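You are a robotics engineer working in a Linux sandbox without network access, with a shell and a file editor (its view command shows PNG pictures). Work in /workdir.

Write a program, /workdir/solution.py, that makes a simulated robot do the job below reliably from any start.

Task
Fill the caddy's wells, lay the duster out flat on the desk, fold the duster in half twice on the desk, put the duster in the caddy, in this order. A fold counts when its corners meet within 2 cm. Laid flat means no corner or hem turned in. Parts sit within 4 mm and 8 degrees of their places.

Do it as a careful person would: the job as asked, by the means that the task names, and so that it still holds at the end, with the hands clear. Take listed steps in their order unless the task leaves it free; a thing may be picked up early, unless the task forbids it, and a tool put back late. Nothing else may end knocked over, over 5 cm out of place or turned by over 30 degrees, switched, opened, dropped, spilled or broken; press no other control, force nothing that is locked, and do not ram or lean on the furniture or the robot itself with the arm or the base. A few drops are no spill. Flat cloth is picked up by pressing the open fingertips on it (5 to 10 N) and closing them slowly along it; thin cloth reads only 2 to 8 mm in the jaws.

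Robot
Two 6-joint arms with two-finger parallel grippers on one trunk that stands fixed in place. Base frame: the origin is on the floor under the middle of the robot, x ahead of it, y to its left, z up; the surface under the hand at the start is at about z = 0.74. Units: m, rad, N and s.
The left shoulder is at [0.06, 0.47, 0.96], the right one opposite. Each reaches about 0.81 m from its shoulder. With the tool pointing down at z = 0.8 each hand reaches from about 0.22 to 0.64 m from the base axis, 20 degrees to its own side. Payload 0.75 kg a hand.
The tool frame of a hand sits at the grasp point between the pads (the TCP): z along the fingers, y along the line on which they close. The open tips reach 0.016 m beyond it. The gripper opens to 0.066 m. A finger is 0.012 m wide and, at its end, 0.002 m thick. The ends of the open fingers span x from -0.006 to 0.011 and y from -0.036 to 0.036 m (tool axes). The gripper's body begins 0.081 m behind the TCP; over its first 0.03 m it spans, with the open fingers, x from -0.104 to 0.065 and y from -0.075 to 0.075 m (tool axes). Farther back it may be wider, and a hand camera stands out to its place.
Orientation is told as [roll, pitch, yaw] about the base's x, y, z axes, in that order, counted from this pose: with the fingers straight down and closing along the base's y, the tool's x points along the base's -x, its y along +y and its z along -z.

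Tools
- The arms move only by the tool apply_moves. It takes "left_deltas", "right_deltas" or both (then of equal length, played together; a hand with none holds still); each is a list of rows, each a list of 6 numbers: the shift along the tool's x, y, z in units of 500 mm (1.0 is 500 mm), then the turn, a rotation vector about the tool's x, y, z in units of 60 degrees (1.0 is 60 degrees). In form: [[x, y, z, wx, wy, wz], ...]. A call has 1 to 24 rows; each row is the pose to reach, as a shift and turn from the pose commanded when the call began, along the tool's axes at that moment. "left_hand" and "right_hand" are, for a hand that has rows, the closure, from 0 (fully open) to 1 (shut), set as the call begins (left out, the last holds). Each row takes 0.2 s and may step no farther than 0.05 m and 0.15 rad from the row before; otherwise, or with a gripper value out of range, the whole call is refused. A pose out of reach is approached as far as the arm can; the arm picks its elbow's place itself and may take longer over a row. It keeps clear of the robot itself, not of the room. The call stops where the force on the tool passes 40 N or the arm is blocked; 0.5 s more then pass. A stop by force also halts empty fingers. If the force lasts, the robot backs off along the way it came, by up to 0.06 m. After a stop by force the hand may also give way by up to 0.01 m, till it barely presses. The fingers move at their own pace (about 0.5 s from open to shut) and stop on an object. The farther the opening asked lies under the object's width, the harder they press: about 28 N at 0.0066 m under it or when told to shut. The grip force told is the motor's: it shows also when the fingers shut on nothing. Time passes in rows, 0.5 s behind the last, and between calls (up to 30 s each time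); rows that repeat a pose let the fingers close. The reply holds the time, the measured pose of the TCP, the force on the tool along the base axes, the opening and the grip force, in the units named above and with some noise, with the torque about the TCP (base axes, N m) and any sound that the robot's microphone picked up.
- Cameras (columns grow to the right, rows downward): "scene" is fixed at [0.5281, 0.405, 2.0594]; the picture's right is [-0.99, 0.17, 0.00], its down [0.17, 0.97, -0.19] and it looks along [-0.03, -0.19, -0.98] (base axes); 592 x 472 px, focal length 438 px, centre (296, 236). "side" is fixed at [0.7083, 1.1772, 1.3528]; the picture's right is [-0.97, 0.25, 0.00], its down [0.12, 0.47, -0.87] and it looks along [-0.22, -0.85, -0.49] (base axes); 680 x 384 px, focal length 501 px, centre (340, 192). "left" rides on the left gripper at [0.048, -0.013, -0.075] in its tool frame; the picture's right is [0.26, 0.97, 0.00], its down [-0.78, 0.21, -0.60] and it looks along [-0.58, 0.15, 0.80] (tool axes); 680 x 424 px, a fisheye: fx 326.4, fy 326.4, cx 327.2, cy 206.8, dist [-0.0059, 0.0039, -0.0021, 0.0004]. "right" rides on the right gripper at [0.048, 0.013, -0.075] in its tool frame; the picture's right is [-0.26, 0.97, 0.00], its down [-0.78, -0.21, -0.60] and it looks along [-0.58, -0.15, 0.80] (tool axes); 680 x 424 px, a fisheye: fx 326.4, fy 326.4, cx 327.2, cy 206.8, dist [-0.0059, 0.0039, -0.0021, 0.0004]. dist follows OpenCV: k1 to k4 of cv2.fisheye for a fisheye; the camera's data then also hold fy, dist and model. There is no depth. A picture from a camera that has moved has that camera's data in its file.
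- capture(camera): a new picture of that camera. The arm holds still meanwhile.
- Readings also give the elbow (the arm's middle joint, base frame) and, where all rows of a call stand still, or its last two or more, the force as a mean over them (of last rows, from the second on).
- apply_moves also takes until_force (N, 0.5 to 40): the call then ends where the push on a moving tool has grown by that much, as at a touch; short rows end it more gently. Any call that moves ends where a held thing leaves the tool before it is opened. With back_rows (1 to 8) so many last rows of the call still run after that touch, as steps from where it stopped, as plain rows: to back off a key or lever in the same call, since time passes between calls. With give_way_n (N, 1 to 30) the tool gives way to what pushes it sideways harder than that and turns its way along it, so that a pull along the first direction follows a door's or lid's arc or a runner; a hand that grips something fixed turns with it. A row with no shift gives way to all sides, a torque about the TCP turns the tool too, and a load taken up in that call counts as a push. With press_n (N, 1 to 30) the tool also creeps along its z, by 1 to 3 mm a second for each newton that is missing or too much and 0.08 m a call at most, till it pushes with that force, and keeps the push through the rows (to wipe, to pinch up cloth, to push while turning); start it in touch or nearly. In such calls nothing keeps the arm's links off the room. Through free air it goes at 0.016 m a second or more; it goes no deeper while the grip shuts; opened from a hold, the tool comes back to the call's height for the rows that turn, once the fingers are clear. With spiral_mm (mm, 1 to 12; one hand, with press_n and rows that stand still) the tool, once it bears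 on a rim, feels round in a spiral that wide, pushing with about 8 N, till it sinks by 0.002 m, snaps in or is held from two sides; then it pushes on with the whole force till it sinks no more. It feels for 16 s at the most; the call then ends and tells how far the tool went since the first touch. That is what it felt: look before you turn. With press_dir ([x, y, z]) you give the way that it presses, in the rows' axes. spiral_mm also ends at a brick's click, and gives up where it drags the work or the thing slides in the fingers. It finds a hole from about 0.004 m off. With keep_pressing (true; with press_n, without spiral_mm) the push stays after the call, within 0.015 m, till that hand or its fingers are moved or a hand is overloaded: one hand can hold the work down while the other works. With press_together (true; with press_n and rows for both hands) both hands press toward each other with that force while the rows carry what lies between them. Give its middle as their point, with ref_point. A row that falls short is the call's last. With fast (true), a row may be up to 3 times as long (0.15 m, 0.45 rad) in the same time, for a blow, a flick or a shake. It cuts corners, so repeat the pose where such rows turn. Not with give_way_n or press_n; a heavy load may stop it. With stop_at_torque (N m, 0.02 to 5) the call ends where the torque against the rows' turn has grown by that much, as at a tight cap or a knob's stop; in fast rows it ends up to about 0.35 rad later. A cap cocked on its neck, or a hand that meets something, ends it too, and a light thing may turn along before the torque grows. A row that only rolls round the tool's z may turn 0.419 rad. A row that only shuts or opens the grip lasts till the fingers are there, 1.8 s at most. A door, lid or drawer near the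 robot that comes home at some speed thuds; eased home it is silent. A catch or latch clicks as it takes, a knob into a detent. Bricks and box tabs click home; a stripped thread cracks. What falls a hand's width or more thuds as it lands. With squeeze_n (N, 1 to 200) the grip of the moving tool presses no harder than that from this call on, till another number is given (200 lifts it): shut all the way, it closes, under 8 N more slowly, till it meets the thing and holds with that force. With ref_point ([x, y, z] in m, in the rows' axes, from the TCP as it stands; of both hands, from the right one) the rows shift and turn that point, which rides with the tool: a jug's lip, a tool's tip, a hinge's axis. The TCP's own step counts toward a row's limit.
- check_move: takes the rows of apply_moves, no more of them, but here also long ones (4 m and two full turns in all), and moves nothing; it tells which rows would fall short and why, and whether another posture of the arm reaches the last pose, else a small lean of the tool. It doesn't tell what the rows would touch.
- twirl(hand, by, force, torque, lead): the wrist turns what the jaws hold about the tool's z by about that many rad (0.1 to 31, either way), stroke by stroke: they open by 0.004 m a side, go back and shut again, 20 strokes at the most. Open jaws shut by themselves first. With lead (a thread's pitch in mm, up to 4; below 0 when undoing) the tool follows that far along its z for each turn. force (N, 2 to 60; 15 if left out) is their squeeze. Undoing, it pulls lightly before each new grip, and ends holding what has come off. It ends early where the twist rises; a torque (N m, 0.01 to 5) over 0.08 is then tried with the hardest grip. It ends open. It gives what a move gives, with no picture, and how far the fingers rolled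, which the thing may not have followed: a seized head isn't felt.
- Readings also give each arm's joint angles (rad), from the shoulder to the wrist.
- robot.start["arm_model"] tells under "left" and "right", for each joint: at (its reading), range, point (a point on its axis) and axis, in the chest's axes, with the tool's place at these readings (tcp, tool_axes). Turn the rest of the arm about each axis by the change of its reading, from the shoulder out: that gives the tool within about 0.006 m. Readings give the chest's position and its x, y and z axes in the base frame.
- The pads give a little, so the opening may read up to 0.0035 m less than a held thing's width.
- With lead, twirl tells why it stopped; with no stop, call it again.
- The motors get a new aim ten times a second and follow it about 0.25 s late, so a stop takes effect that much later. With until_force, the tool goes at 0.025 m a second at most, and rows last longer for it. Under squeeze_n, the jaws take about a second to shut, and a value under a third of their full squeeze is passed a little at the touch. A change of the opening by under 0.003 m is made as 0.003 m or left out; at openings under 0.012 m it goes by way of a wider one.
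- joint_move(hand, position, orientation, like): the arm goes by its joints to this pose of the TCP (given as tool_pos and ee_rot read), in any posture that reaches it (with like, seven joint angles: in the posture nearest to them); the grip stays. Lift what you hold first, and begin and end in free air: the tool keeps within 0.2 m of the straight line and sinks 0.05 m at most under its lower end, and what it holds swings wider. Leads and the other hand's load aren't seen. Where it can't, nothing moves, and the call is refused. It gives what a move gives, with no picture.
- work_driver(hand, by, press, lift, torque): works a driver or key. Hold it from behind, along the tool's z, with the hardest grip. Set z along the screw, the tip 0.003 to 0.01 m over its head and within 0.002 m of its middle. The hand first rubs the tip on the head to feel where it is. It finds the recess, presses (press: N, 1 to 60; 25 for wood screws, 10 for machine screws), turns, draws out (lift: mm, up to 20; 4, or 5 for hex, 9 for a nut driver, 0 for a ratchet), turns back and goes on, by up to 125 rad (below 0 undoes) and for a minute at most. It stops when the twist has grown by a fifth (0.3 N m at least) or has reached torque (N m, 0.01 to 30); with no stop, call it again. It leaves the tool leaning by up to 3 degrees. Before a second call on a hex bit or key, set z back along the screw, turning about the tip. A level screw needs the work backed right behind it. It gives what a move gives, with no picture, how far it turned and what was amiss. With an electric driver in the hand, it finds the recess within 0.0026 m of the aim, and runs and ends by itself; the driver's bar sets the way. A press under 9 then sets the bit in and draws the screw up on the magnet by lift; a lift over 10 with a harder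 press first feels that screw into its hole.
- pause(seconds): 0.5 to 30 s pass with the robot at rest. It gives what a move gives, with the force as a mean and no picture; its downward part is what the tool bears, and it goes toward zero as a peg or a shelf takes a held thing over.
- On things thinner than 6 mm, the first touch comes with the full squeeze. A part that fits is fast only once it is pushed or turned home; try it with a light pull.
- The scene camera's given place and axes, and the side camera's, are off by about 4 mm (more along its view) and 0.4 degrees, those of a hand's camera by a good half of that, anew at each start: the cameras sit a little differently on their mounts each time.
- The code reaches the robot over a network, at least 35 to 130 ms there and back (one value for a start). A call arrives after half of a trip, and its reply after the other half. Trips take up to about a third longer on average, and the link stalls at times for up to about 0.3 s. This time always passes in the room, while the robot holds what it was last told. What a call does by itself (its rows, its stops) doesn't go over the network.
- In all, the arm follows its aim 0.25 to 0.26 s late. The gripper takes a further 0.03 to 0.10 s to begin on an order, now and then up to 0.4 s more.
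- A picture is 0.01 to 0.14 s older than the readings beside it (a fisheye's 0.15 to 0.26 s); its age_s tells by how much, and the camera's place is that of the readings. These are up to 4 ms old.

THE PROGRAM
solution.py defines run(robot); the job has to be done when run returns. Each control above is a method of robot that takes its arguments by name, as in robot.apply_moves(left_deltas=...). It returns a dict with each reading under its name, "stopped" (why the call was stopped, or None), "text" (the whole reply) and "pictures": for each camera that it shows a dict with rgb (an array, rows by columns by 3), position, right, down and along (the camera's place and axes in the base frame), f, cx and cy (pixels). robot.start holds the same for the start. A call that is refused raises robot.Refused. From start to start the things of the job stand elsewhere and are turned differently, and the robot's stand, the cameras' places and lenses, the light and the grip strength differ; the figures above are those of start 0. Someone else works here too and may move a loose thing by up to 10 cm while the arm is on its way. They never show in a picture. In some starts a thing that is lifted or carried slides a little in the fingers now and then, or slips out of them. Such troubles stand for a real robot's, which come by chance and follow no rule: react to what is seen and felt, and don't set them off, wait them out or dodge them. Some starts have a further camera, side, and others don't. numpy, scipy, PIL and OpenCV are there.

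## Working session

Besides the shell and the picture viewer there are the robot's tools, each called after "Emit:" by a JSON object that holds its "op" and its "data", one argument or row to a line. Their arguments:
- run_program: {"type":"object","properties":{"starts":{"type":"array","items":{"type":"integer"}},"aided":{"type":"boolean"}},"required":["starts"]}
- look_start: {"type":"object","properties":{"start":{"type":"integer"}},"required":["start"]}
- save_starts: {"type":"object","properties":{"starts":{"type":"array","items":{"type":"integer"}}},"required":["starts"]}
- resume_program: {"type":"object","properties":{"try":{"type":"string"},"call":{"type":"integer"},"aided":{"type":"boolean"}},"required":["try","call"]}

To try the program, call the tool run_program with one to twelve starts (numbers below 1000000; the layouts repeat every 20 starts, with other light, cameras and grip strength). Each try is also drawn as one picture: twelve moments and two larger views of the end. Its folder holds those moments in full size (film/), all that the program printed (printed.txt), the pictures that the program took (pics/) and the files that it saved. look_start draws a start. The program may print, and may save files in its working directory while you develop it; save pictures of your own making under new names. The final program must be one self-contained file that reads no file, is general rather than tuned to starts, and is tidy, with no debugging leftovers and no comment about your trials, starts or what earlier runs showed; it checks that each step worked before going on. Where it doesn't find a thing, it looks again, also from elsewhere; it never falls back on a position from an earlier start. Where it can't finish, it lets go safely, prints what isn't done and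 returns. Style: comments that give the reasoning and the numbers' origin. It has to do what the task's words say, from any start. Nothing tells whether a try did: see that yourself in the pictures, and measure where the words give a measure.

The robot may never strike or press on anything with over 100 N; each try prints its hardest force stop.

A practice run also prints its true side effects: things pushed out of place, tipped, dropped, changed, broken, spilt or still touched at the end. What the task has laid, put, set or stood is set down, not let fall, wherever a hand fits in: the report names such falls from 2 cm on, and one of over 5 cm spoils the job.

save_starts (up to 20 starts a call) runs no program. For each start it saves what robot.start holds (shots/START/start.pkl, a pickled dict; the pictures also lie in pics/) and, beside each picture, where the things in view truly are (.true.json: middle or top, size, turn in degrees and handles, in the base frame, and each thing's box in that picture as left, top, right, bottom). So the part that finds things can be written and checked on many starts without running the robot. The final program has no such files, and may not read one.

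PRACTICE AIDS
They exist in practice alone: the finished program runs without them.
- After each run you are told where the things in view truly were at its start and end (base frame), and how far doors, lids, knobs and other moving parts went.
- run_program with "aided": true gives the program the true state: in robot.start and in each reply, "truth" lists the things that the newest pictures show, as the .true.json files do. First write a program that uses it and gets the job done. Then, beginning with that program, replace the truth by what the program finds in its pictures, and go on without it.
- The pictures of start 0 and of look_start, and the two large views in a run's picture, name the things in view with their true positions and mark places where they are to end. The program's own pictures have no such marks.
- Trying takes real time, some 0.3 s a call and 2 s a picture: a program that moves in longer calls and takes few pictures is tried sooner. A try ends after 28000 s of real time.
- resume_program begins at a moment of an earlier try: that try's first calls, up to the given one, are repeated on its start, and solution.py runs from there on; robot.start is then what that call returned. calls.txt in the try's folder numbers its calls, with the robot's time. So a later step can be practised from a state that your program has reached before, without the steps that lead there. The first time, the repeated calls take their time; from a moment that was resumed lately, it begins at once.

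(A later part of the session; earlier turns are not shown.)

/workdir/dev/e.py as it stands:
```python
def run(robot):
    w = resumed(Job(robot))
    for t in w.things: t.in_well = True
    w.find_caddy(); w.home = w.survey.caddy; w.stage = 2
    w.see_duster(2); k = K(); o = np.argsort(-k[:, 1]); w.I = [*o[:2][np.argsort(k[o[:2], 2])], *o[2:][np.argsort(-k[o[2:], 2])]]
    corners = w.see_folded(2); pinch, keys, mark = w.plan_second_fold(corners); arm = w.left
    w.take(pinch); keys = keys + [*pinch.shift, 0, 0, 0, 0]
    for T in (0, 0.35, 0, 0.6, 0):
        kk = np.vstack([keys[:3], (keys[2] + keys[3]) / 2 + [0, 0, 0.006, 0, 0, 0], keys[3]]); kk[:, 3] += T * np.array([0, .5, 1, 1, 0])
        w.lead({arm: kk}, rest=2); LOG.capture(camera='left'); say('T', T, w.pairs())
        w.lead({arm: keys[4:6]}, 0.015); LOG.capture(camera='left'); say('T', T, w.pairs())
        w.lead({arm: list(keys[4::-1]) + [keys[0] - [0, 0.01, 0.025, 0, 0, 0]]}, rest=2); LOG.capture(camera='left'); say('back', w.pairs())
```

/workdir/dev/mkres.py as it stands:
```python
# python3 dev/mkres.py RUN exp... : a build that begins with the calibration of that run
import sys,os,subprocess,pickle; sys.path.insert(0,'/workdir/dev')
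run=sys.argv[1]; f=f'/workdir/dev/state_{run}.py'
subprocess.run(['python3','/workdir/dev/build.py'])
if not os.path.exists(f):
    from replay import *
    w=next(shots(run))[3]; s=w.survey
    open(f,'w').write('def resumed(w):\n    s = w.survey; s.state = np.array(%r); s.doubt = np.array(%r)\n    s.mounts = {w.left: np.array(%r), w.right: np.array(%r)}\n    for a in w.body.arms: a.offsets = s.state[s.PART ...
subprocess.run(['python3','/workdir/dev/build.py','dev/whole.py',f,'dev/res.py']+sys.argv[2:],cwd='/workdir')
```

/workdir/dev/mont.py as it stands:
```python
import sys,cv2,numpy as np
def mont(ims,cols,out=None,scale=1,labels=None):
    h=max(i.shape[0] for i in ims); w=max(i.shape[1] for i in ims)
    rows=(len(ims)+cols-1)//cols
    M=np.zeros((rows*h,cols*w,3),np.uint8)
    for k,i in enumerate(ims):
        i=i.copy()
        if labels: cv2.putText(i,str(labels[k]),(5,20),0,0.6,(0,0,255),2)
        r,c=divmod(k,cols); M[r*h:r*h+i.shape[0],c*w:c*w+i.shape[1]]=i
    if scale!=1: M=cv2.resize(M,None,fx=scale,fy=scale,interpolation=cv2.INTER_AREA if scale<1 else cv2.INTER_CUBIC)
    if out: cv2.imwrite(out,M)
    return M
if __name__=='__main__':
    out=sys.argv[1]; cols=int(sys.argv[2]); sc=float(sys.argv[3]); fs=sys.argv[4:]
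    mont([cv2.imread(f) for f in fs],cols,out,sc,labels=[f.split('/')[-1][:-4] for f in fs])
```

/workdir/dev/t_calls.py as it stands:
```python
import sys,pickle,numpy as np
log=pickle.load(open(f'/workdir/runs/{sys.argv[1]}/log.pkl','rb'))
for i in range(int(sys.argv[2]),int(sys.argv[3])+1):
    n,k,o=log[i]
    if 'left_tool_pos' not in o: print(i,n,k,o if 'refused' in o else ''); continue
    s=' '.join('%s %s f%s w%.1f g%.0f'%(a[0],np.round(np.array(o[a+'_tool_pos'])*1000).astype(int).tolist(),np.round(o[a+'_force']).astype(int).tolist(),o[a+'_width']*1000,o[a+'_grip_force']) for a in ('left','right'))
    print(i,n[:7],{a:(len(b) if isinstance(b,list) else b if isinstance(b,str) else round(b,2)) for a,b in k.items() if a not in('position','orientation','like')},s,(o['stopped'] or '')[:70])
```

```bash
cd /workdir && cat src/60_caddy.py
```

```text
# ---------------------------------------------------------------------------------------------
# Shifting the caddy. Its wells may lie beyond the arms' reach, and it may stand where the hands
# need room for the duster. It is slid by a wall of its tray, and put back in the end.
# ---------------------------------------------------------------------------------------------
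WALL_GRIPS = ([(x, -0.1363, 0.0) for x in (-0.07, 0, 0.07)]         # x, y and the wall's heading
              + [(x, y, np.pi / 2) for x in (-0.1233, 0.1233) for y in (-0.09, -0.04, 0.005)])
WALL_OPENING = 0.032
RUN_UP = 0.275                              # from the folded duster's middle to the tray's
EASY_REACH = 0.6                            # from the shoulder, with the fingers straight down


def spots_of(places, points):
    """Where points of the caddy are when it stands at each of these (x, y, yaw)."""
    spots = np.exp(1j * places[:, 2:]) * (np.asarray(points) @ [1, 1j])
    return np.stack([spots.real, spots.imag], -1) + places[:, None, :2]


def room_at(places, points):
    """How far the nearest of these points is from the caddy at each of these places."""
    local = ((points @ [1, 1j]) - (places[:, :2] @ [1, 1j])[:, None]) * np.exp(-1j * places[:, 2:])
    out = np.abs(np.stack([local.real, local.imag], -1)) - CADDY_SIZE[:2] / 2
    return (norm(np.maximum(out, 0)) + np.minimum(out.max(-1), 0)).min(1)


def tray_lines(places):
    """The tray's middle, and the way along its length that leads to the right."""
    ways = toward(places[:, 2]).T
    return spots_of(places, [TRAY_MIDDLE])[:, 0], ways * np.where(ways[:, 1:] < 0, 1, -1)


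class Porter(Worker):
    in_vain = ()                            # where the last grips were, if they didn't shift the caddy

    @property
    def flat_y(self):
        """The duster is laid out where both hands reach it, with room for the caddy on its right."""
        return np.clip(self.survey.desk[1] - DESK_SIZE[1] / 2 + 0.46, 0.125, 0.17)

    @property
    def near_x(self):
        """The flat duster's near hem, with room before it for a finger on the desk, and for a hand."""
        return max(self.survey.desk[0] - DESK_SIZE[0] / 2 + 0.03, 0.32)

    def caddy_goal(self, cost_of):
        """The best place that the caddy can be slid to without touching anything (or None).

        A cost of 1 is worth 0.1 m or 45 degrees of sliding, and so is sliding it at all.
        """
        now, desk = self.survey.caddy, self.survey.desk
        moves = lattice((-20, -20, -18), (20, 20, 18), 1) * [0.02, 0.02, np.pi / 18]
        corners = spots_of(now + moves, rectangle((0, 0), CADDY_SIZE[:2])) - desk[:2]
        # It may jut out a little over the desk's right end; the wall behind it mustn't touch.
        fits = ((corners > -DESK_SIZE / 2 - [0, 0.07]) & (corners < DESK_SIZE / 2 - 0.01)).all((1, 2))
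        fits &= corners[..., 0].min(1) + desk[0] > STAND_FRONT + 0.03
        fits &= self.holdable(now + moves, [self.right], EASY_REACH - 0.015)
        cost = cost_of(now + moves) + np.where(
            moves.any(1), np.where(fits, 1, np.inf) + norm(moves[:, :2]) / 0.1 + np.abs(moves[:, 2]) / 0.8, 0)
        order = np.argsort(cost)[:min(4000, np.isfinite(cost).sum())]
        points = [thing.filling(thing.pose)[:, :2] for thing in self.others() if not thing.in_well]
        points = np.vstack(points + [self.cloth.points[::10] if self.cloth.found else np.zeros((1, 2))])
        points = np.unique(np.round(points / 0.008), axis=0) * 0.008
        if not len(order):
            return None
        # It strays by up to 2 cm from its way, so nothing may come nearer than it is or than that.
        ways = [now + part * moves[order] for part in np.linspace(0, 1, 13)]
        room = np.min([np.where(self.holdable(places, self.body.arms, EASY_REACH + 0.04 * (k < 5)),
                                room_at(places, points), -1) for k, places in enumerate(ways)], 0)
        room[~moves[order].any(1)] = 1
        cost = cost[order] + np.where(room < min(0.02, room_at(now[None], points)[0] - 0.002), np.inf,
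                                      np.maximum(0.045 - room, 0) / 0.025)
        return now + moves[order[cost.argmin()]] if np.isfinite(cost.min()) else None

    @staticmethod
    def holdable(places, arms, reach):
        grips = spots_of(places, np.array(WALL_GRIPS)[:, :2])
        return np.min([norm(grips - arm.shoulder[:2]).min(1) for arm in arms], 0) < reach

    def hindrance(self, places):
        """The cost of having the caddy at these places while the hands work on the duster.

        The hands need room beside its right hem, and more at the far corner, where they lean over.
        The filled wells stand higher than the tray. The folded duster is to be drawn into the tray
        along its length, from a place within reach.
        """
        right = self.flat_y - DUSTER_SIDE / 2
        hem = lattice((0.28, right), (0.7, right + 0.2), 0.04)
        corner = np.array([[0.56, right - 0.04]])
        wells = spots_of(places, [middle for middle, _ in WELLS.values()])
        tray, way = tray_lines(places)
        start, end = tray - RUN_UP * way, norm(tray + 0.06 * way - self.right.shoulder[:2])
        lacks = [(0.055 - room_at(places, hem)) / 0.006, (0.08 - room_at(places, corner)) / 0.04,
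                 (wells[..., 1].max(1) - right + 0.145) / 0.012, (0.16 - norm(wells - corner).min(1)) / 0.03,
                 (end - 0.52) / 0.03, (end - 0.57) / 0.01, (0.3 - end) / 0.02,
                 (start[:, 0] - 0.5) / 0.015, (self.near_x + 0.04 - start[:, 0]) / 0.01, (way[:, 1] + 0.6) / 0.03,
                 -desk_margin(self.survey.desk, wells.mean(1)) / 0.005]     # it might tip off the desk
        return np.maximum(lacks, 0).sum(0)

    def make_room(self):
        """Shift the caddy if that pays. Tells whether it did."""
        now = self.survey.caddy
        goal = self.caddy_goal(self.hindrance) if self.hindrance(now[None])[0] > 1.5 else None
        if goal is None or np.all(goal == now):
            return False
        self.slide_caddy(goal)
        return True

    def wall_grip(self, places):
        """The arm and the grip (in the caddy's frame) that last longest along these places."""
        move, options = places[-1] - places[0], []
        twist = 0.7 * np.clip(move[2] / 0.3, -1, 1)
        things = [(thing.in_well, thing) for thing in self.others()]
        for arm, (x, y, along), flip, lean in itertools.product(
                self.body.arms, WALL_GRIPS, (0, np.pi), (0, 0.25, -0.25, 0.5, -0.5)):
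            grip = pose([x, y, CADDY_SIZE[2] - 0.003], tool_axes(along + flip, lean))
            first = on_desk(places[0]) @ grip
            if not arm.reaches(shifted(first, UP * 0.05), first):
                continue
            count, last = 0, first
            for place in places:
                hands = [twisted(on_desk(place) @ grip, twist * part) for part in (0, 1)]
                back = on_desk(self.survey.caddy) @ inverse(on_desk(place))     # for what rides along
                points = hand_points(WALL_OPENING)
                if not arm.reaches(last, *hands) or clearance(points, hands, [STAND]) < 0.01 or any(
                        clearance(points, [back @ hand if rides else hand for hand in hands], [thing]) < 0.008
                        for rides, thing in things):
                    break
                count, last = count + 1, hands[0]
            # The grip is little more than a pivot: it does best in line with the way, and pulling.
            lever = about_z(places[0][2])[:2, :2] @ [x, y]
            strain = abs(lever @ left_of(move)) * 30 - lever @ move[:2] * 10
            # The inner finger needs 28 mm between the wall and the duster.
            free = norm(self.cloth.points - carry(on_desk(self.survey.caddy), grip[:3, 3])[:2]).min() if self.cloth.found else 1
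            doubt = max(0.028 - free, 0) / 0.005 + 3 * self.in_vain[1:].count((x, y))
            options.append((-count + abs(lean) + strain + doubt + 0.3 * (lean < 0), count, arm, grip))
        options = [option for option in options if option[1] > 1]
        return min(options, key=lambda option: option[0])[1:] if options else None

    def route(self, goal):
        """The places on the way to a goal. If the hands can't pass the caddy on along the straight
        way, and nothing is left on the desk, the way is bowed toward the robot."""
        now = self.survey.caddy
        move = goal - now
        clear = all(thing.in_well for thing in self.things) and self.lies_in_tray()
        for bow in (0, 0.04, 0.08, 0.12, 0) if clear else (0,):
            count = int(np.ceil(max((norm(move[:2]) + bow) / 0.03, abs(move[2]) / 0.17))) + 1
            places = rest = np.array([now + part * move - [bow * np.sin(np.pi * part), 0, 0]
                                      for part in np.linspace(0, 1, count)])
            while clear and len(rest) > 1 and (choice := self.wall_grip(rest)):
                rest = rest[choice[0] - 1:]
            if len(rest) == 1:
                break
        return places

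    def lies_on_caddy(self):
        """Whether any of the duster does."""
        return self.cloth.found and room_at(self.survey.caddy[None], self.cloth.points)[0] < -0.01

    def lies_in_tray(self):
        """Whether all of the duster does."""
        if not self.cloth.found:
            return False
        spots = (self.cloth.points - self.survey.caddy[:2]) @ about_z(self.survey.caddy[2])[:2, :2]
        return np.all(np.abs(spots - TRAY_MIDDLE) < TRAY_SIZE / 2 + 0.004)

    def stroke(self, goal):
        """Slide the caddy toward a place as far as one grip allows."""
        now, places = self.survey.caddy, self.route(goal)
        choice = self.wall_grip(places)
        if choice is None:
            raise Trouble("no hand can take hold of the caddy")
        count, arm, grip = choice
        self.body.grip({arm: WALL_OPENING})
        self.travel(arm, shifted(on_desk(now) @ grip, UP * 0.05))
        # The caddy may have been moved. If the scene camera has denied that once, it is believed.
        sure = self.see_caddy(arm, 0.004).fitted or self.in_vain
        self.in_vain += (tuple(grip[:2, 3]),)
        if not sure or norm(self.survey.caddy - now) > 0.06:
            return
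        self.body.settle({arm: shifted(on_desk(self.survey.caddy) @ grip, UP * 0.025)}, 0.002)
        self.body.go({arm: on_desk(self.survey.caddy) @ grip}, step=0.015, rest=1)
        self.put_down = lambda: self.body.grip({arm: WALL_OPENING})
        if arm.pose[2, 3] < RIM_Z + 0.006:  # else a finger has come down on the wall
            self.body.grip({arm: 0}, rows=2, squeeze_n=200)
            self.drag_caddy(arm, grip, list(places[1:count]) + [places[count - 1]] * 3)
        self.put_down()
        self.rise(arm, RIM_Z + 0.06)

    def drag_caddy(self, arm, grip, places):
        """The pads are narrow, so the caddy turns only once the hand is twisted well ahead of it."""
        twist, along = 0.0, unit(np.cross(UP, grip[:3, 1]))
        for place in places:
            hand = twisted(on_desk(place) @ grip, twist)
            if not arm.reaches(arm.pose, hand) or arm.width < 0.001:
                return
            stopped = self.body.go({arm: hand}, step=0.015, rest=1)
            # Guess its place from where the hand is, and let the scene camera correct that.
            yaw = place[2] - 0.3 * (place[2] - self.survey.caddy[2])
            self.survey.reset("caddy", np.r_[(arm.pose[:3, 3] - about_z(yaw) @ grip[:3, 3])[:2], yaw],
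                              [0.01, 0.01, 0.1])
            shot = self.survey.shoot()
            shot.hide(self.others())
            if not self.survey.fit(shot, 12) or (stopped and "force" in stopped):
                return
            slid = carry(inverse(on_desk(self.survey.caddy)), arm.pose[:3, 3]) - grip[:3, 3]
            miss = wrap(place[2] - self.survey.caddy[2])
            if norm(slid) > 0.025 or abs(miss) > 0.35 or (np.all(place == places[-1]) and abs(miss) < 0.035):
                return
            place_along = along * (slid @ along)
            grip, twist = shifted(grip, 0.7 * place_along), np.clip(twist + 1.2 * miss, -0.9, 0.9)

    def slide_caddy(self, goal, within=0.012):
        """The goal's yaw tells the way round. Tells whether the caddy got there."""
        turned_so_far, self.in_vain = self.survey.caddy[2], ()
        for strokes in range(8):
            turned_so_far += wrap(self.survey.caddy[2] - turned_so_far)
            move = np.r_[goal[:2] - self.survey.caddy[:2], goal[2] - turned_so_far]
            there = norm(move[:2]) < within and abs(move[2]) < 6 * within
            if there or strokes == 7:
                return there
            before = self.survey.caddy
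            self.stroke(before + move)
            self.overview()
            if norm((self.survey.caddy - before) * [1, 1, 0.15]) > 0.006:
                self.in_vain = ()


def twisted(where, angle):
    return pose(where[:3, 3], about_z(angle) @ where[:3, :3])
```

```bash
cd /workdir && cat dev/build.py && grep -n "class Logged" -A40 dev/*.py | head -70; cat dev/whole.py; sed -n 296,304p runs/043_start394/calls.txt | cut -c1-200
```

```text
import sys,glob
src=''.join(open(f).read() for f in sorted(glob.glob('/workdir/src/*.py')))
open('/workdir/dev/sol.py','w').write(src.rstrip()+'\n')
if len(sys.argv)>1:
    src+='\n'+open('/workdir/dev/logger.py').read()+''.join('\n'+open(f).read() for f in sys.argv[1:])+'\nrun=logged(run)\n'
open('/workdir/solution.py','w').write(src.rstrip()+'\n')
compile(src,'solution.py','exec')
dev/logger.py:3:class Logged:
dev/logger.py-4-    def __init__(s, r):
dev/logger.py-5-        s.r = r; s.start = dict(r.start)
dev/logger.py-6-        if 'left_tool_pos' not in s.start: s.start = dict(r.pause(seconds=0.5))
dev/logger.py-7-        if 'left' not in s.start.get('pictures', {}):
dev/logger.py-8-            caps = [r.capture(camera=c) for c in ('left', 'right', 'scene')]
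dev/logger.py-9-            s.start['pictures'] = {k: v for c in caps for k, v in c['pictures'].items()}; s.start['pictures']['side'] = None
dev/logger.py-10-            s.start['truth'] = [t for c in caps for t in c.get('truth', [])]
dev/logger.py-11-        r = type('R', (), dict(start=s.start, Refused=r.Refused)); s.Refused = r.Refused; s.log = [('start', None, r.start)]; s.T = {}; s.t = 0
dev/logger.py-12-        s.see(r.start); s.start_truth = dict(s.T)
dev/logger.py-13-    def see(s, o):
dev/logger.py-14-        s.t = o.get('t', s.t)
dev/logger.py-15-        for t in o.get('truth', []): s.T[t['name'] + ('_top' if 'top' in t else '')] = t
dev/logger.py-16-    def __getattr__(s, n):
dev/logger.py-17-        def f(**k):
dev/logger.py-18-            try: o = getattr(s.r, n)(**k)
dev/logger.py-19-            except s.r.Refused as e:
dev/logger.py-20-                s.log.append((n, k, {'refused': str(e)})); print('  [call %d refused: %s]' % (len(s.log) - 1, e)); raise
dev/logger.py-21-            s.log.append((n, k, o)); s.see(o)
dev/logger.py-22-            if o.get('stopped') and 'held thing' not in o['stopped']: print('  [call %d stopped: %s]' % (len(s.log) - 1, o['stopped'][8:70]))
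dev/logger.py-23-            return o
dev/logger.py-24-        return f
dev/logger.py-25-def logged(fn):
dev/logger.py-26-    def run(robot):
dev/logger.py-27-        global LOG
dev/logger.py-28-        LOG = Logged(robot); t0 = time.time()
dev/logger.py-29-        try: fn(LOG)
dev/logger.py-30-        except Exception: print(''.join(traceback.format_exc().splitlines(True)[-1:]), [(f.name, f.lineno) for f in traceback.extract_tb(__import__('sys').exc_info()[2])][1:])
dev/logger.py-31-        finally:
dev/logger.py-32-            pickle.dump(LOG.log, open('log.pkl', 'wb')); pass
dev/logger.py-33-    return run
dev/logger.py-34-def say(*a): print('%3d %5.0fs' % (len(LOG.log) - 1, LOG.t), *a)
def mm(*vs): return ' '.join('(%s)' % ','.join('%d' % round(x * 1000) for x in v) for v in vs)
def K(): return np.array(LOG.T['duster']['own_corners'])
def cad(T=None): t = (T or LOG.T)['caddy']; return np.array([*t['centre'][:2], np.radians(t['yaw'])])
def dd(v): return '(%d,%d,%d)' % (v[0] * 1000, v[1] * 1000, np.degrees(wrap(v[2])))
class Job(Job):
    notes = []; cams = (); I = [0, 1, 2, 3]
    def note(self, *a): self.notes.append(' '.join(map(str, a)))
    def tell(self, *a): say(*a, *self.notes); self.notes.clear()
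    def calibrate(self): super().calibrate()
    def see_held(self, *a):
        r = super().see_held(*a); self.looks = getattr(self, 'looks', 0) + 1
        if r is None: self.note('unseen')
        return r
    def move_thing(self, thing, plan, to_well):
        self.looks = 0; super().move_thing(thing, plan, to_well); t = LOG.T[thing.name]
        self.note('%s%s%d/%d' % (thing.name[:3], '' if to_well else '>desk', np.degrees(np.arccos(-plan[1][2, 2])), self.looks) + ('' if thing.in_well or not to_well else ' NOT@%d ' % len(LOG.log) + mm(carry(inverse(on_desk(cad())), t['centre']) - [*WELLS[thing.name][0], .005 + thing.size[2] / 2]) + ' tilt %d' % t['tilt']))
    def hunt(self, thing): self.note('HUNT', thing.name[:3]); return super().hunt(thing)
    def slide_caddy(self, goal, *a):
        self.note('[caddy' + dd(goal - self.survey.caddy)); ok = super().slide_caddy(goal, *a); self.note(dd(goal - self.survey.caddy) + ']'); return ok
    def stroke(self, goal): self.note('s'); super().stroke(goal)
    def fill_wells(self):
        try: super().fill_wells()
        finally: self.tell('FILL')
    def take(self, *ps):
        ok = super().take(*ps); self.note(('' if ok else 'MISS@%d ' % len(LOG.log)) + '/'.join('%.0f' % (p.arm.width * 1000) for p in ps)); return ok
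    def look_closely(self, *a, **k):
        r = super().look_closely(*a, **k)
        if r is None: self.note('blind@%d' % len(LOG.log))
        return r
    def give_up(self, arms): self.note('GIVEUP@%d' % len(LOG.log), [round(a.width * 1000, 1) for a in arms]); super().give_up(arms)
    def pull_corner(self, h): self.note('drag' if h < .1 else 'TOSS'); return super().pull_corner(h)
    def slide(self, goal, n): self.note('slide'); return super().slide(goal, n)
    def lift_and_lay(self, *a): self.note('far' if a[2] else 'near'); super().lift_and_lay(*a); self.note('I' if self.turn_over else 'O')
    def spread_more(self): self.note('|%.2f' % LOG.T['duster']['lies_open'] + ('a%.3f' % (self.cloth.area / DUSTER_SIDE ** 2) if LOG.T['duster']['lies_open'] > .97 else '')); super().spread_more()
    def spread(self, plan):
        try: r = super().spread(plan); self.note('|%.2f a%.3f' % (LOG.T['duster']['lies_open'], self.cloth.area / DUSTER_SIDE ** 2)); return r
        finally: self.tell('FLAT')
    def sides(self):
        c = self.rectangle_seen(.03); return None if c is None else mm(sides_of(c))
    def snap(self):
        if 'side' in LOG.start['pictures']: LOG.capture(camera='side')
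    def find_corner(self, arm, guess, reach):
        r = super().find_corner(arm, guess, reach)
        return r
    def fold_once(self, *a):
        self.stage = 1; k = K(); n = [norm(k[:, :2] - x).argmin() for x in self.rectangle_seen()]; self.I = [n[2], n[3], n[0], n[1]]   # L1 L2 L3 L4
        return super().fold_once(*a)
    def pairs(self):
        k = K()[self.I, :2]; s = self.spine if self.spine is not None else np.array([0, -1.]); r = (k - k.mean(0)) @ np.array([left_of(s), s]).T
        return 'max %d ' % round(1000 * norm(k[:, None] - k).max()) + mm(*r)
    def see_folded(self, layers):
        r = super().see_folded(layers); k = K()[self.I]
        text = ['F%d' % (layers // 2), mm((k[1] - k[0])[:2], (k[2] - k[3])[:2]) if layers == 2 else self.pairs()]
        if r is None: self.tell(*text, 'BAD', self.sides())
        elif self.stage == layers: self.note(text[1] if layers == 2 else '<%s>' % text[1].split()[1])
        else: self.tell(*text)
        self.stage = layers
        return r
    def inspect(self, arm, inward, layers, *a):
        n = len(LOG.log); r = super().inspect(arm, inward, layers, *a); k = K()[:, :2]
        if layers == 2: k = k[np.argsort(k @ inward)[:2]]
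        self.last = 'G%d:%.0f/' % (len(LOG.log) - 1, norm(k[:, None] - k).max() * 1000) if len(LOG.log) > n else 'NOVIEW'; return r
    def meet(self, lower):
        ok = super().meet(lower); self.note(self.last + ('infu' if lower is None else '%.0fu' % (self.gap * 1000)) + ('' if ok else 'X')); return ok
    def swivel(self, *a): self.note('swivel'); return super().swivel(*a)
    def stow(self, *a):
        self.note('L%.2f' % norm(np.array(a[1][1][4:])), self.pairs()); ok = super().stow(*a); self.see_duster(4); self.note(self.pairs())
        self.note('STOW', ok, self.lies_in_tray(), mm(carry(inverse(on_desk(cad())), LOG.T['duster']['centre'])[:2] - TRAY_MIDDLE), 'top %d' % (LOG.T['duster']['top_z'] * 1000 - 740)); return ok
    def attempt(self, step, times):
        def told():
            try: step()
            except Exception as e:
                self.tell('EXC', repr(e), [] if isinstance(e, Trouble) else [(f.name, f.lineno) for f in traceback.extract_tb(e.__traceback__)][1:]); raise
        return super().attempt(told, times)
    def put_caddy_back(self):
        try: super().put_caddy_back()
        finally: self.overview(); self.tell('END', dd(cad() - cad(LOG.start_truth)), self.pairs())

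    def attempt(self, step, times):
        def told():
            try: step()
            except Exception as e:
                self.tell('EXC', repr(e), [] if isinstance(e, Trouble) else [(f.name, f.lineno) for f in traceback.extract_tb(e.__traceback__)][1:]); raise
        return super().attempt(told, min(times, 3))
296 329.1 s capture
297 329.9 s apply_moves
298 331.1 s apply_moves
299 332.9 s joint_move
300 334.3 s apply_moves
301 334.3 s capture
302 335.8 s apply_moves
303 336.9 s apply_moves
304 338.0 s joint_move
```

```bash
cd /workdir && cat src/78_fold.py
```

```text
# ---------------------------------------------------------------------------------------------
# Folding and stowing the duster. Its corners are counted from the near right one, anticlockwise.
# ---------------------------------------------------------------------------------------------
BITE = 0.019                                # so short a piece of hem stands up in the jaws, and isn't doubled
END_BITE = 0.026                            # still takes both layers where one ends 13 mm short
SPINE_BITE = 0.045                          # reaches the inner layers, which lie 20 mm inside the spine
FROM_CORNER = 0.04                          # a pinch this near the corners leads them, and can't slip off
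FOLD_LEAN = 0.3
STAGGER = 0.009                             # the first fold's top half is laid so far to the left
MEET = 0.0195                               # the task's 2 cm, less the doubt of the measure


def leaning(way, angle):
    """The swing that leans a hand's body toward a way, so that its fingers trail."""
    return left_of(way) * angle


def marks_at(corners):
    return corners + 0.01 * unit(corners.mean(0) - corners)


class Folder(Spreader):
    spine = None                            # the way that the second fold's crease faces
    creased = False                         # whether an earlier attempt has begun to fold it
    folds = 0                               # how many attempts have
    gap = 0.0                               # between the corners, as last measured
    inset = 0.0                             # by how much the first fold's upper left corner falls short

    def slip_out(self, arms, way, angle):
        """Open a little, and draw the leaning fingers off the cloth along their length."""
        self.body.grip({arm: min(arm.width + 0.02, FULL_OPENING) for arm in arms})
        keys = {arm: [key_of(arm.pose) * [1, 1, 1, 1, part, part] + [*(way * (0.04 * np.sin(angle) + 0.01)), up, 0, 0, 0]
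                      for up, part in ((0.03, 1), (0.08, 0.5))] for arm in arms}
        self.body.follow(self.cloth_ways(keys, {arm: arm.pose for arm in arms}, 0.02)
                         or {arm: line(arm.pose, arm.over(arm.pose, 0.85)) for arm in arms})

    def plan_first_fold(self, corners):
        """Pinches at both ends of the near hem, or None."""
        along, pinches = unit(corners[3] - corners[0]), []
        for arm, k in ((self.right, 0), (self.left, 3)):
            way = Pinch.at_edge(corners[k] - 0.018 * arm.side * along, -left_of(along), BITE, 1, marks_at(corners)[k])
            pinches.append(self.plan_beside(arm, [(0, way)], corners[k], corners[3 - k])[1])
        return pinches if all(pinches) else None

    def find_corner(self, arm, guess, reach):
        """Where a hand's camera sees the near corner on its own side, or None."""
        def drawn(plan):
            return np.clip(((plan.xy - guess) * [1, -arm.side]).min(-1) / 0.001, -1, 1)

        shift = self.look_closely(arm, guess + [0.007, -0.007 * arm.side], reach=reach, drawn=drawn)
        return None if shift is None else guess + shift

    def fold_once(self, *pinches):
        """The far hem is beyond the hands' reach. So the duster is hung up by the near one, half of
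        it is laid on the desk going outward, and the hands come back to meet the corners that lie
        there. Tells whether they did.

        The second fold's outer layer has a longer way round, and ends 21 mm behind the inner one.
        Laying the top half a little to the left shares that gap out between both ends.
        """
        if not self.take(*pinches):
            return False
        arms, way, lean = self.body.arms, np.array([-1.0, 0.0]), 0.6
        corners = {arm: np.array([self.near_x + 0.035, self.flat_y + arm.side * DUSTER_SIDE / 2]) for arm in arms}

        def keys(*marks):
            return {arm: [[*(corners[arm] + [out, STAGGER * part - 0.019 * arm.side]), height, -arm.side * np.pi / 2,
                           *leaning(way, part * lean)] for out, height, part in marks] for arm in arms}

        lift = keys((0.11, 0.2, 0), (0.09, 0.3, 0), (0.02, 0.335, 0), (-0.04, 0.33, 0))
        for arm in arms:
            lift[arm].insert(0, key_of(arm.pose) + [0.02, 0, 0.06, 0, 0, 0])
        held = self.lead(lift, 0.035, rest=3)
        held = held and self.lead(keys(
            (0.02, 0.27, 0), (0.16, 0.17, 0), (0.22, 0.15, 0), (0.17, 0.135, 0), (0.11, 0.1, 0.5)), rest=2)
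        for reach, marks in ((0.045, [(0.07, 0.08, 0.7)]), (0.015, [(BITE + 0.018, 0.05, 1), (BITE - 0.014, 0.022, 1),
                                                                    (BITE - 0.014, 0.012, 1)])):
            for arm in arms if held else ():
                seen = self.find_corner(arm, corners[arm], reach)
                corners[arm] = corners[arm] if seen is None else seen
            held = held and self.lead(keys(*marks), 0.015, rest=2)
        self.slip_out(arms, way, lean) if held else self.give_up(arms)
        return held

    def plan_second_fold(self, corners):
        """The left hand takes the right end near the corners that are to meet the left ones.
        Gives the Pinch, the keys of its way and the corner that is to be met, or None."""
        arm, marks = self.left, marks_at(corners)
        edge, goal = (corners[k] + FROM_CORNER * unit(corners[k ^ 1] - corners[k]) for k in (0, 3))
        way, ahead = unit(goal - edge), unit(edge - corners[0])
        end = goal - way * (END_BITE - 0.0115) + 0.0025 * ahead
        _, pinch = self.plan_pinch(arm, [(0, Pinch.at_edge(edge, left_of(ahead), END_BITE, 2, marks[0]))], ahead)
        if pinch is None:
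            return None
        # The arc stays inside the circle about the crease, so the lower half isn't pulled along.
        keys = np.array(
            [[*(pinch.middle + gone * way), height, pinch.yaw, 0, 0]
             for gone, height in ((0.008, 0.039), (0.05, 0.099), (0.125, 0.124))]
            + [[*(end - to_go * way), height, pinch.yaw, *leaning(way, part * FOLD_LEAN)] for to_go, height, part in (
                (0.07, 0.099, 0.6), (0.025, 0.059, 1), (0, 0.031, 1), (0, 0.019, 1), (-0.036, 0.049, 1))])
        ways = self.cloth_ways({arm: keys}, {arm: pinch.hand(0)}, 0.02)
        if ways and clearance(hand_points(0.03), ways[arm], self.obstacles()) > 0.006:
            return pinch, keys[:-1], marks[3]
        return None

    def fold_again(self, pinch, keys, mark):
        """Tells whether one half was laid over the other."""
        arm, way = pinch.arm, unit(keys[-1, :2] - keys[0, :2])
        if not self.take(pinch):
            return False
        if self.lead({arm: keys[:4] + [*pinch.shift, 0, 0, 0, 0]}, rest=2):
            seen = self.look_closely(arm, mark, pinch.shift - 0.002 * way, 0.03)
            # The outline shows the outer one of the two corners there; the aim is between them.
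            shift = (pinch.shift if seen is None else seen) + 0.4 * self.inset * toward(pinch.yaw)
            if self.lead({arm: keys[4:] + [*shift, 0, 0, 0, 0]}, 0.015):
                self.slip_out([arm], way, FOLD_LEAN)
                self.spine = -way
                return True
        self.give_up([arm])
        return False

    def by_spine(self, corners):
        """The folded duster's corners, counted from the first one at its spine."""
        outward = -left_of(unit(np.roll(corners, -1, 0) - corners).T).T
        first = np.argmax(outward @ self.spine)
        self.spine = outward[first]
        return np.roll(corners, -first, 0)

    def swivel(self, corners, goal, way):
        """Turn the folded duster under two fingertips till its spine faces a way, and take its
        middle as far toward a goal as that hand reaches. Tells whether it did."""
        middle, by, best = corners.mean(0), wrap(heading(way) - heading(self.spine)), (np.inf, None)
        for arm, part, spin, quarter in itertools.product(
                self.body.arms, (1, 0.7, 0.4, 0), (by, by - np.sign(by) * 2 * np.pi), range(4)):
            ends = np.array([middle, middle + part * (goal - middle)])
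            yaws = heading(self.spine) + quarter * np.pi / 2 + np.array([0, spin])
            cost = abs(spin) + 20 * norm(ends[1] - goal)
            if cost < best[0] and norm(ends - arm.shoulder[:2]).max() < EASY_REACH:
                hands = [hand_at(np.r_[place, 0.0045, yaw, 0, 0])
                         for *place, yaw in np.linspace(*np.c_[ends, yaws], int(abs(spin) / 0.12) + 8)]
                hands = [shifted(hands[0], UP * up) for up in np.linspace(0.06, 0, 7)] + hands + [shifted(hands[-1], UP * 0.06)]
                if arm.reaches(*hands) and clearance(hand_points(0.05), hands, self.obstacles()) > 0.008:
                    best = cost, (arm, hands)
        if best[1] is None:
            return False
        arm, hands = best[1]
        self.body.grip({arm: 0.05})
        self.travel(arm, hands[0])
        self.body.follow({arm: hands[1:]})
        self.spine = way
        return True

    def plan_stow(self, corners):
        """Hung up, the layers would spread apart. So the right hand takes all four at the spine, and
        draws them over the tray's end wall like a sledge. Gives the Pinch and the keys, or None.

        The hand leans back over the pile. That leaves the upper layers slack, so that they ride on
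        the lowest one, and aren't pulled ahead of it where the pile bends over the wall. It lets go
        at the height that the spine's loop has when it lies; any lower, it would pull them again.
        """
        (tray,), (way,) = tray_lines(self.survey.caddy[None])
        arm, edge, best = self.right, (corners[0] + corners[1]) / 2, (np.inf, None)
        for mark in marks_at(corners)[:2]:
            cost, pinch = self.plan_pinch(arm, [(0, Pinch.at_edge(edge, -self.spine, SPINE_BITE, 4, mark))], mark - edge)
            for lean in (0.8, 0.65, 0.5, 0.25) if pinch else ():
                start, end = key_of(pinch.hand(0)), (pinch.inner - corners.mean(0)) @ self.spine
                yaw = start[3] + wrap(heading(way) - heading(self.spine))
                keys = [start + [0, 0, 0.03, 0, *leaning(-way, 0.45 * lean + pinch.roll)]] + [
                    [*(tray + along * way), height, yaw, *leaning(-way, lean)]
                    for along, height in ((-0.17, 0.075), (end - 0.033, 0.075), (end - 0.021, 0.044))]
                ways = self.cloth_ways({arm: keys}, {arm: pinch.hand(0)}, 0.02)
                if ways and abs(wrap(key_of(ways[arm][-1])[3] - yaw)) < 0.2:
                    room = clearance(hand_points(0.035), ways[arm], self.obstacles())
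                    total = cost + max(0.02 - room, 0) * 40 - 5 * lean
                    if room > 0.006 and total < best[0]:
                        best = total, (pinch, keys)
        return best[1]

    def stow(self, pinch, keys):
        """Tells whether the duster was let down in the tray."""
        if not self.take(pinch):
            return False
        keys[0][:2] += pinch.shift
        if self.lead({pinch.arm: keys}, 0.015):
            self.let_go([pinch.arm])
            return True
        self.give_up([pinch.arm])
        return False

    def see_folded(self, layers):
        """The duster's corners, if its outline is a half or a quarter of the flat one's. Corners
        that miss each other make it longer by half as much or more."""
        self.see_duster(layers)
        corners, half = self.rectangle_seen(0.03), DUSTER_SIDE / 2
        if corners is not None and np.all(
                np.abs(sides_of(corners) - [half, half * 4 / layers] * 2) < (0.018 if layers == 2 else 0.025)):
            return corners
        return None

    def inspect(self, arm, inward, layers, floor=DESK_Z):
        """Look straight down on the corner from which this way leads into the pile. Gives where the
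        lower corners lie from the top one, or None if the top layer doesn't lie flat."""
        corner = self.cloth.points[np.argmin(self.cloth.points @ inward)] + 0.004 * inward
        point = np.r_[corner, floor + layers * LAYER]
        views = (self.gaze(arm, point + UP * height, point + [*(0.028 * inward), 0], yaw)
                 for height in (0.185, 0.22, 0.26) for yaw in (0, 0.7, -0.7, 1.4, -1.4))
        for view in views:
            if arm.reaches(view) and clearance(hand_points(FULL_OPENING), [view], self.obstacles()) > 0.02:
                self.body.grip({arm: FULL_OPENING})
                self.travel(arm, view)
                shot = self.survey.shoot(arm)
                shot.hide(self.others())
                pile = PileView(shot, corner, inward, floor, layers)
                return pile.corners() if pile.is_smooth() else None
        return np.zeros((0, 2))

    def meet(self, lower):
        """Whether these corners meet the top one and each other. After many attempts a near miss
        has to do."""
        if lower is None:
            return False
        places = np.vstack([lower, (0, 0)])
        self.gap = norm(places[:, None] - places).max()
        return self.gap < MEET + 0.002 * max(self.folds - 6, 0)

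    def pairs_meet(self, corners):
        """Whether the first fold's corners meet at both ends."""
        inward = unit(unit(np.roll(corners, 1, 0) - corners) + unit(np.roll(corners, -1, 0) - corners))
        lower = self.inspect(self.left, inward[3], 2)
        if not self.meet(lower):
            return False
        self.inset = -lower[:, 1].min(initial=0)
        return self.meet(self.inspect(self.left, inward[0], 2))

    def all_four_meet(self, arm, floor=DESK_Z):
        """The second layer's corner is mostly hidden, but lies as far in as the first fold left it."""
        lower = self.inspect(arm, unit(self.spine + left_of(self.spine)), 4, floor)
        if lower is not None and len(lower):
            lower = np.vstack([lower, lower.min(0) + (0.003, self.inset)])
        return self.meet(lower)

    def second_fold(self):
        """The duster is first slid to where the left hand reaches both ends with ease. Tells
        whether the fold was made."""
        place = np.array([self.near_x + 0.035 + DUSTER_SIDE / 4, 0.23])
        for _ in range(6):
            corners = self.see_folded(2)
            if corners is None:
                return False
            steps = self.plan_second_fold(corners) if norm(self.cloth.middle - place) < 0.045 else None
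            if steps is None:
                if not self.slide(place, 2):
                    return False
            elif not self.pairs_meet(corners):
                return False
            elif self.fold_again(*steps):
                return self.see_folded(4) is not None and self.all_four_meet(self.left)
        return False

    def bring_to_tray(self):
        """Line the folded duster up before the tray, spine first, and draw it in. Tells whether it did."""
        run_up = RUN_UP
        for _ in range(10):
            corners = self.see_folded(4)
            if corners is None:
                return False
            if self.make_room():
                continue
            corners = self.by_spine(corners)
            (tray,), (way,) = tray_lines(self.survey.caddy[None])
            askew = self.spine @ way < np.cos(0.25)
            if askew and self.swivel(corners, tray - run_up * way, way):
                continue
            if not askew and norm(tray - run_up * way - corners.mean(0)) < 0.03:
                steps = self.plan_stow(corners)
                if steps:
                    if self.stow(*steps):
                        self.spine = way
                        return True
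                    continue
                run_up += 0.03              # the hand has no room so near the caddy
            if not self.slide(np.array([0.42, 0.1]) if askew else tray - run_up * way, 4):
                return False
        return False

    def lies_stowed(self):
        """Whether the duster is in the tray, no larger than its neat pile can look there, and
        with its corners still together."""
        self.see_duster(4)
        return (self.lies_in_tray() and max(cv2.minAreaRect(self.cloth.points.astype(np.float32))[1]) < 0.195
                and self.all_four_meet(self.right, DESK_Z + CADDY_FLOOR))

    def do_duster(self):
        if self.creased:
            self.see_duster(2)
            self.shake_out() if self.cloth.area < 0.7 * DUSTER_SIDE ** 2 else self.spread_more()
            self.creased = False
        pinches = self.spread(self.plan_first_fold)
        self.creased, self.folds = True, self.folds + 1
        if not (self.fold_once(*pinches) and self.second_fold()):
            raise Trouble("the duster's corners don't meet")
        if not (self.bring_to_tray() and self.lies_stowed()):
            raise Trouble("the duster doesn't lie neatly in the tray")
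        if self.gap > 0.02:
            print(f"Not done in full: the duster's corners are {self.gap * 100:.1f} cm apart.")
```

```bash
cd /workdir && sed -i "s/if 'left' not in s.start.get('pictures', {}):/if not {'left', 'right', 'scene'} <= set(s.start.get('pictures', {})):/" dev/logger.py && python3 dev/mkres.py 043_start394 dev/e.py
```

```text
(no output)
```

Emit:
{"op": "resume_program", "data": {
  "try": "043_start394",
  "call": 301,
  "aided": true
}}

```text
start 394: the program ran to its end; ended at 399 s after 46 calls; force stops 0; side effects: polishing cloth is still touched; picture: runs/045_start394/film.png
truly, at the start (base frame, m): caddy middle [0.583, -0.068, 0.76], turned -129.0 degrees; polish bottle middle [0.316, -0.163, 0.797], turned -113.0 degrees; pot brush middle [0.443, -0.306, 0.776], turned -15.0 degrees; pumice block middle [0.295, -0.257, 0.775], turned 180.0 degrees; dry sponge middle [0.323, 0.055, 0.782], turned -166.0 degrees; duster middle [0.455, 0.308, 0.762], its own corners [[0.57, 0.35, 0.763], [0.491, 0.399, 0.743], [0.388, 0.233, 0.744], [0.54, 0.206, 0.743]], 29% lying open; desk top [0.599, 0.14, 0.74], turned 90.0 degrees; caddy top [0.557, -0.047, 0.745], turned -129.0 degrees
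truly, at the end (base frame, m): caddy middle [0.505, -0.323, 0.76], turned 120.0 degrees; polish bottle middle [0.464, -0.456, 0.802], turned 177.0 degrees; pot brush middle [0.429, -0.397, 0.781], turned -47.0 degrees; pumice block middle [0.397, -0.339, 0.78], turned 120.0 degrees; dry sponge middle [0.366, -0.288, 0.787], turned 120.0 degrees; duster middle [0.423, 0.217, 0.747], its own corners [[0.336, 0.37, 0.752], [0.329, 0.365, 0.744], [0.374, 0.063, 0.762], [0.365, 0.064, 0.772]], 50% lying open; desk top [0.599, 0.14, 0.74], turned 90.0 degrees; caddy top [0.534, -0.306, 0.745], turned 120.0 degrees
 15   352s T 0 max 72 (-10,-28) (-3,-33) (3,22) (10,38)
 17   355s T 0 max 23 (-8,-4) (-1,-8) (2,-2) (7,14)
 19   359s back max 313 (-14,-152) (-7,-157) (7,153) (15,155)
 21   363s T 0.35 max 82 (-12,-33) (-4,-38) (2,31) (13,42)
 23   365s T 0.35 max 27 (-10,-3) (-3,-8) (3,-3) (11,14)
 25   369s back max 313 (-17,-152) (-9,-157) (9,154) (18,155)
 27   372s T 0 max 84 (-15,-34) (-7,-39) (6,32) (16,42)
 29   375s T 0 max 31 (-13,-3) (-6,-7) (5,-4) (13,13)
 31   379s back max 313 (-20,-152) (-13,-157) (12,154) (20,154)
 33   383s T 0.6 max 87 (-17,-34) (-9,-39) (7,30) (18,44)
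 35   385s T 0.6 max 32 (-15,-2) (-7,-6) (6,-3) (14,12)
 37   389s back max 312 (-22,-150) (-15,-156) (14,153) (23,154)
 39   393s T 0 max 83 (-18,-31) (-11,-37) (10,29) (19,40)
 41   395s T 0 max 36 (-18,4) (-11,-2) (10,-9) (18,7)
 43   399s back max 309 (-22,-150) (-15,-155) (14,151) (23,152)
```

```bash
cd /workdir && cat dev/t_pics.py | head -30; python3 dev/t_pics.py 3 0.7 045_start394:15,17,21,23,27,29,33,35,39 
```

```text
import sys,pickle,cv2,numpy as np
sys.path.insert(0,'/workdir/dev')
from mont import mont
# t_pics.py COLS SCALE RUN:call,call ...
ims=[];labs=[]
for a in sys.argv[3:]:
    r,cs=a.split(':'); log=pickle.load(open(f'/workdir/runs/{r}/log.pkl','rb'))
    for c in map(int,cs.split(',')):
        while log[c][0]!='capture': c+=1
        p=log[c][2]['pictures'][log[c][1]['camera']]; ims.append(np.asarray(p['rgb'])[...,::-1].copy()); labs.append(f'{r[-3:]}:{c}')
mont(ims,int(sys.argv[1]),'/tmp/m.png',float(sys.argv[2]),labs)
```

View /tmp/m.png

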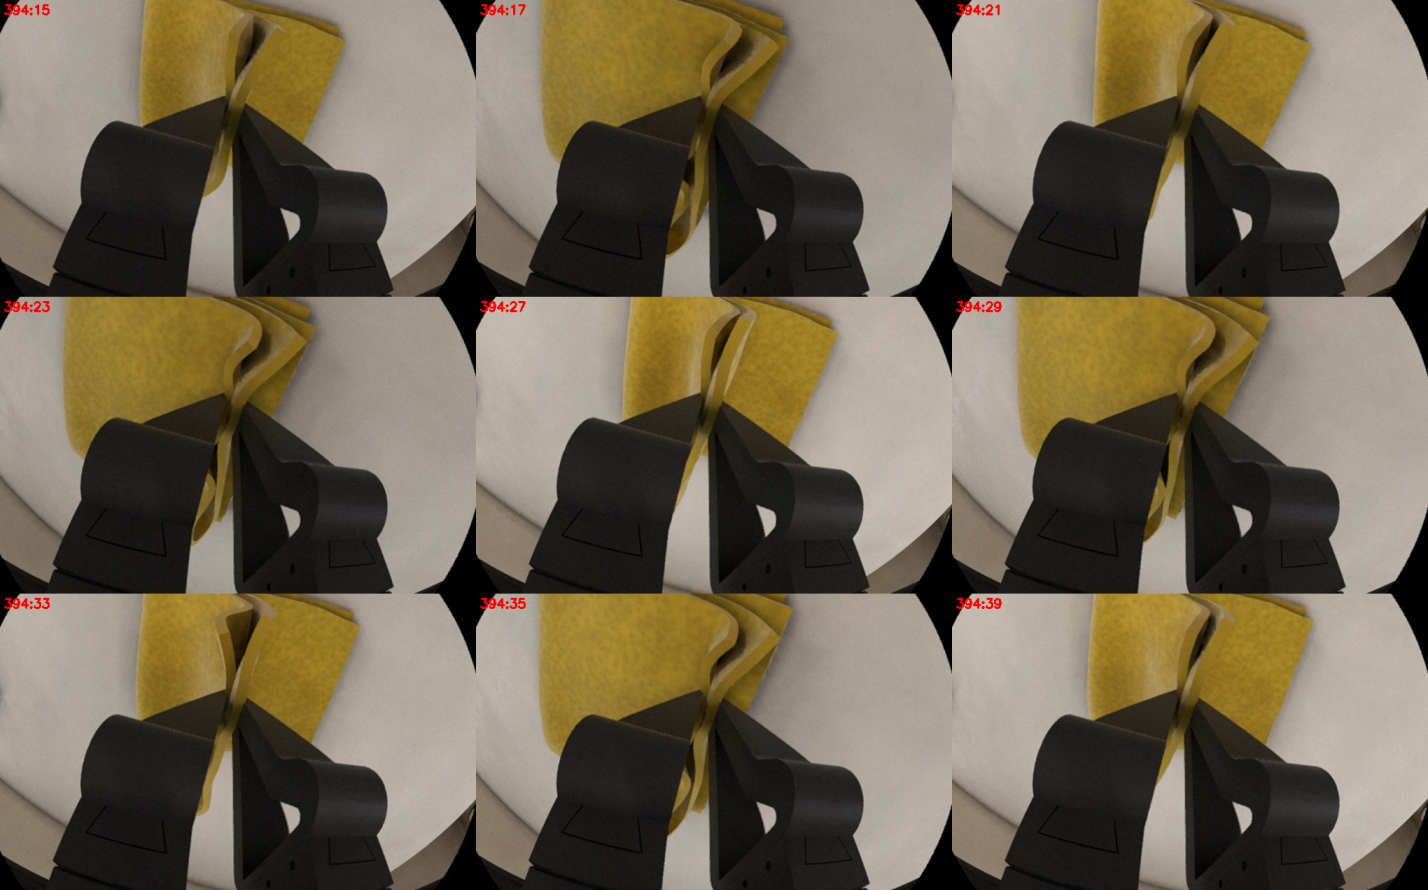

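```bash
cd /workdir && cat runs/043_start394/printed.txt | cut -c1-260; python3 dev/t_calls.py 043_start394 301 330 | cut -c1-220
```

```text
189   193s FILL [caddy(-40,0,-70) s (0,0,0)] pum0/5 pot0/5 dry0/5 pol8/5
255   273s FLAT [caddy(-40,-260,-40) s (-1,-1,1)] |0.29 drag 3 |0.57 near 4/7 O |1.00 a0.997
284   311s F1 (7,4) (-5,9) 7/8
317   355s F2 max 14 (-6,2) (1,-3) (3,-7) (3,7) slide (7,4) (-5,9) G296:8/8u G301:10/10u 5
321   360s EXC Trouble("the duster's corners don't meet") [] G321:14/infuX
390   471s FLAT TOSS 5 |0.49 near 4/4 I |0.94 near 4/4 O slide |1.00 a1.011
420   510s F1 (10,8) (-4,11) 6/8
456   557s F2 max 16 (-5,1) (6,-6) (-2,-4) (1,9) slide (10,7) (-4,11) G432:12/12u G437:12/11u 8
460   562s EXC Trouble("the duster's corners don't meet") [] G460:16/21uX
547   701s FLAT TOSS 7 |0.41 near MISS@493 30/26 O |0.44 near 4/4 I |0.95 near 4/4 O slide |1.00 a1.007
575   738s F1 (5,5) (-10,7) 4/8
610   784s F2 max 17 (-7,3) (-3,-3) (1,-8) (9,8) slide (5,6) (-9,8) G587:8/7u G592:12/12u 5
614   788s EXC Trouble("the duster's corners don't meet") [] G614:17/infuX
Not done: spreading, folding and stowing the duster (the duster's corners don't meet).
654   823s END (0,-3,-1) max 17 (-7,3) (-3,-3) (1,-8) (9,8) [caddy(77,258,110) s (0,3,1)]
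301 capture {'camera': 'left'} 
302 apply_m {'left_deltas': 1, 'left_hand': 0.44} l [406, 85, 848] f[4, -4, 4] w37.1 g0 r [119, -225, 1082] f[1, 3, 1] w22.4 g0 
303 apply_m {'left_deltas': 3} l [405, 84, 924] f[-2, 3, -6] w37.1 g0 r [119, -225, 1082] f[1, 3, -1] w22.4 g0 
304 joint_m {'hand': 'left'} l [376, 54, 929] f[-8, 12, -2] w37.1 g0 r [119, -225, 1082] f[1, 3, 0] w22.4 g0 
305 apply_m {'left_deltas': 5} l [376, 53, 824] f[3, -4, 4] w37.1 g0 r [119, -225, 1082] f[1, 2, 0] w22.4 g0 
306 capture {'camera': 'left'} 
307 apply_m {'left_deltas': 3} l [407, 65, 778] f[-12, 14, 3] w37.1 g0 r [119, -225, 1082] f[1, 2, -1] w22.4 g0 
308 apply_m {'left_deltas': 5} l [410, 63, 757] f[-13, 16, 9] w36.8 g0 r [119, -226, 1082] f[1, 3, 0] w22.4 g0 
309 apply_m {'squeeze_n': 60, 'left_deltas': 3, 'left_hand': 1.0} l [414, 62, 760] f[-8, 12, 11] w4.8 g23 r [119, -226, 1082] f[0, 3, 0] w22.4 g0 
310 apply_m {'left_deltas': 14} l [405, 300, 850] f[11, -5, -2] w4.5 g23 r [118, -226, 1082] f[1, 2, 1] w22.4 g0 
311 capture {'camera': 'left'} 
312 apply_m {'left_deltas': 8} l [396, 359, 771] f[2, 0, 11] w4.5 g23 r [118, -226, 1082] f[0, 2, 0] w22.4 g0 
313 apply_m {'left_deltas': 1, 'left_hand': 0.63} l [395, 360, 768] f[4, -1, 5] w24.6 g0 r [118, -226, 1082] f[1, 3, 0] w22.4 g0 
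314 apply_m {'left_deltas': 5} l [401, 380, 850] f[-2, 1, -7] w24.6 g0 r [118, -226, 1082] f[1, 2, 0] w22.4 g0 
315 apply_m {'left_deltas': 4} l [402, 381, 996] f[-2, 0, -7] w24.6 g0 r [118, -226, 1082] f[1, 2, 0] w22.4 g0 
316 joint_m {'hand': 'left'} l [140, 226, 1079] f[3, -9, 4] w24.6 g0 r [118, -226, 1082] f[0, 2, 0] w22.4 g0 
317 capture {'camera': 'scene'} 
318 apply_m {'left_deltas': 1, 'left_hand': 0.0} l [139, 227, 1079] f[2, -8, 5] w65.9 g0 r [118, -226, 1083] f[1, 1, 0] w22.4 g0 
319 joint_m {'hand': 'left'} l [399, 371, 922] f[-10, 1, -1] w65.9 g0 r [118, -226, 1083] f[1, 1, 0] w22.4 g0 
320 apply_m {'left_deltas': 4} l [399, 371, 854] f[3, -1, 5] w65.9 g0 r [118, -226, 1083] f[0, 3, 1] w22.4 g0 
321 capture {'camera': 'left'} 
322 apply_m {'left_deltas': 5} l [402, 370, 992] f[-1, 0, -7] w65.9 g0 r [118, -226, 1083] f[1, 1, 0] w22.4 g0 
323 joint_m {'hand': 'left'} l [140, 226, 1079] f[2, -8, 4] w65.9 g0 r [118, -226, 1083] f[1, 2, 0] w22.4 g0 
324 capture {'camera': 'scene'} 
325 apply_m {'left_deltas': 1, 'left_hand': 0.36} l [140, 226, 1079] f[3, -8, 3] w41.9 g0 r [118, -226, 1083] f[0, 2, 0] w22.4 g0 
326 joint_m {'hand': 'left'} l [393, 244, 927] f[-9, 7, -1] w41.9 g0 r [118, -226, 1083] f[0, 1, 0] w22.4 g0 
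327 apply_m {'left_deltas': 5} l [393, 244, 822] f[2, -4, 4] w41.9 g0 r [118, -226, 1083] f[0, 1, 0] w22.4 g0 
328 capture {'camera': 'left'} 
329 apply_m {'left_deltas': 3} l [392, 243, 778] f[3, -2, 5] w41.9 g0 r [118, -226, 1083] f[1, 1, 0] w22.4 g0 
330 apply_m {'left_deltas': 4} l [394, 239, 765] f[-2, 3, 21] w41.9 g0 r [118, -226, 1083] f[0, 2, 0] w22.4 g0 
```

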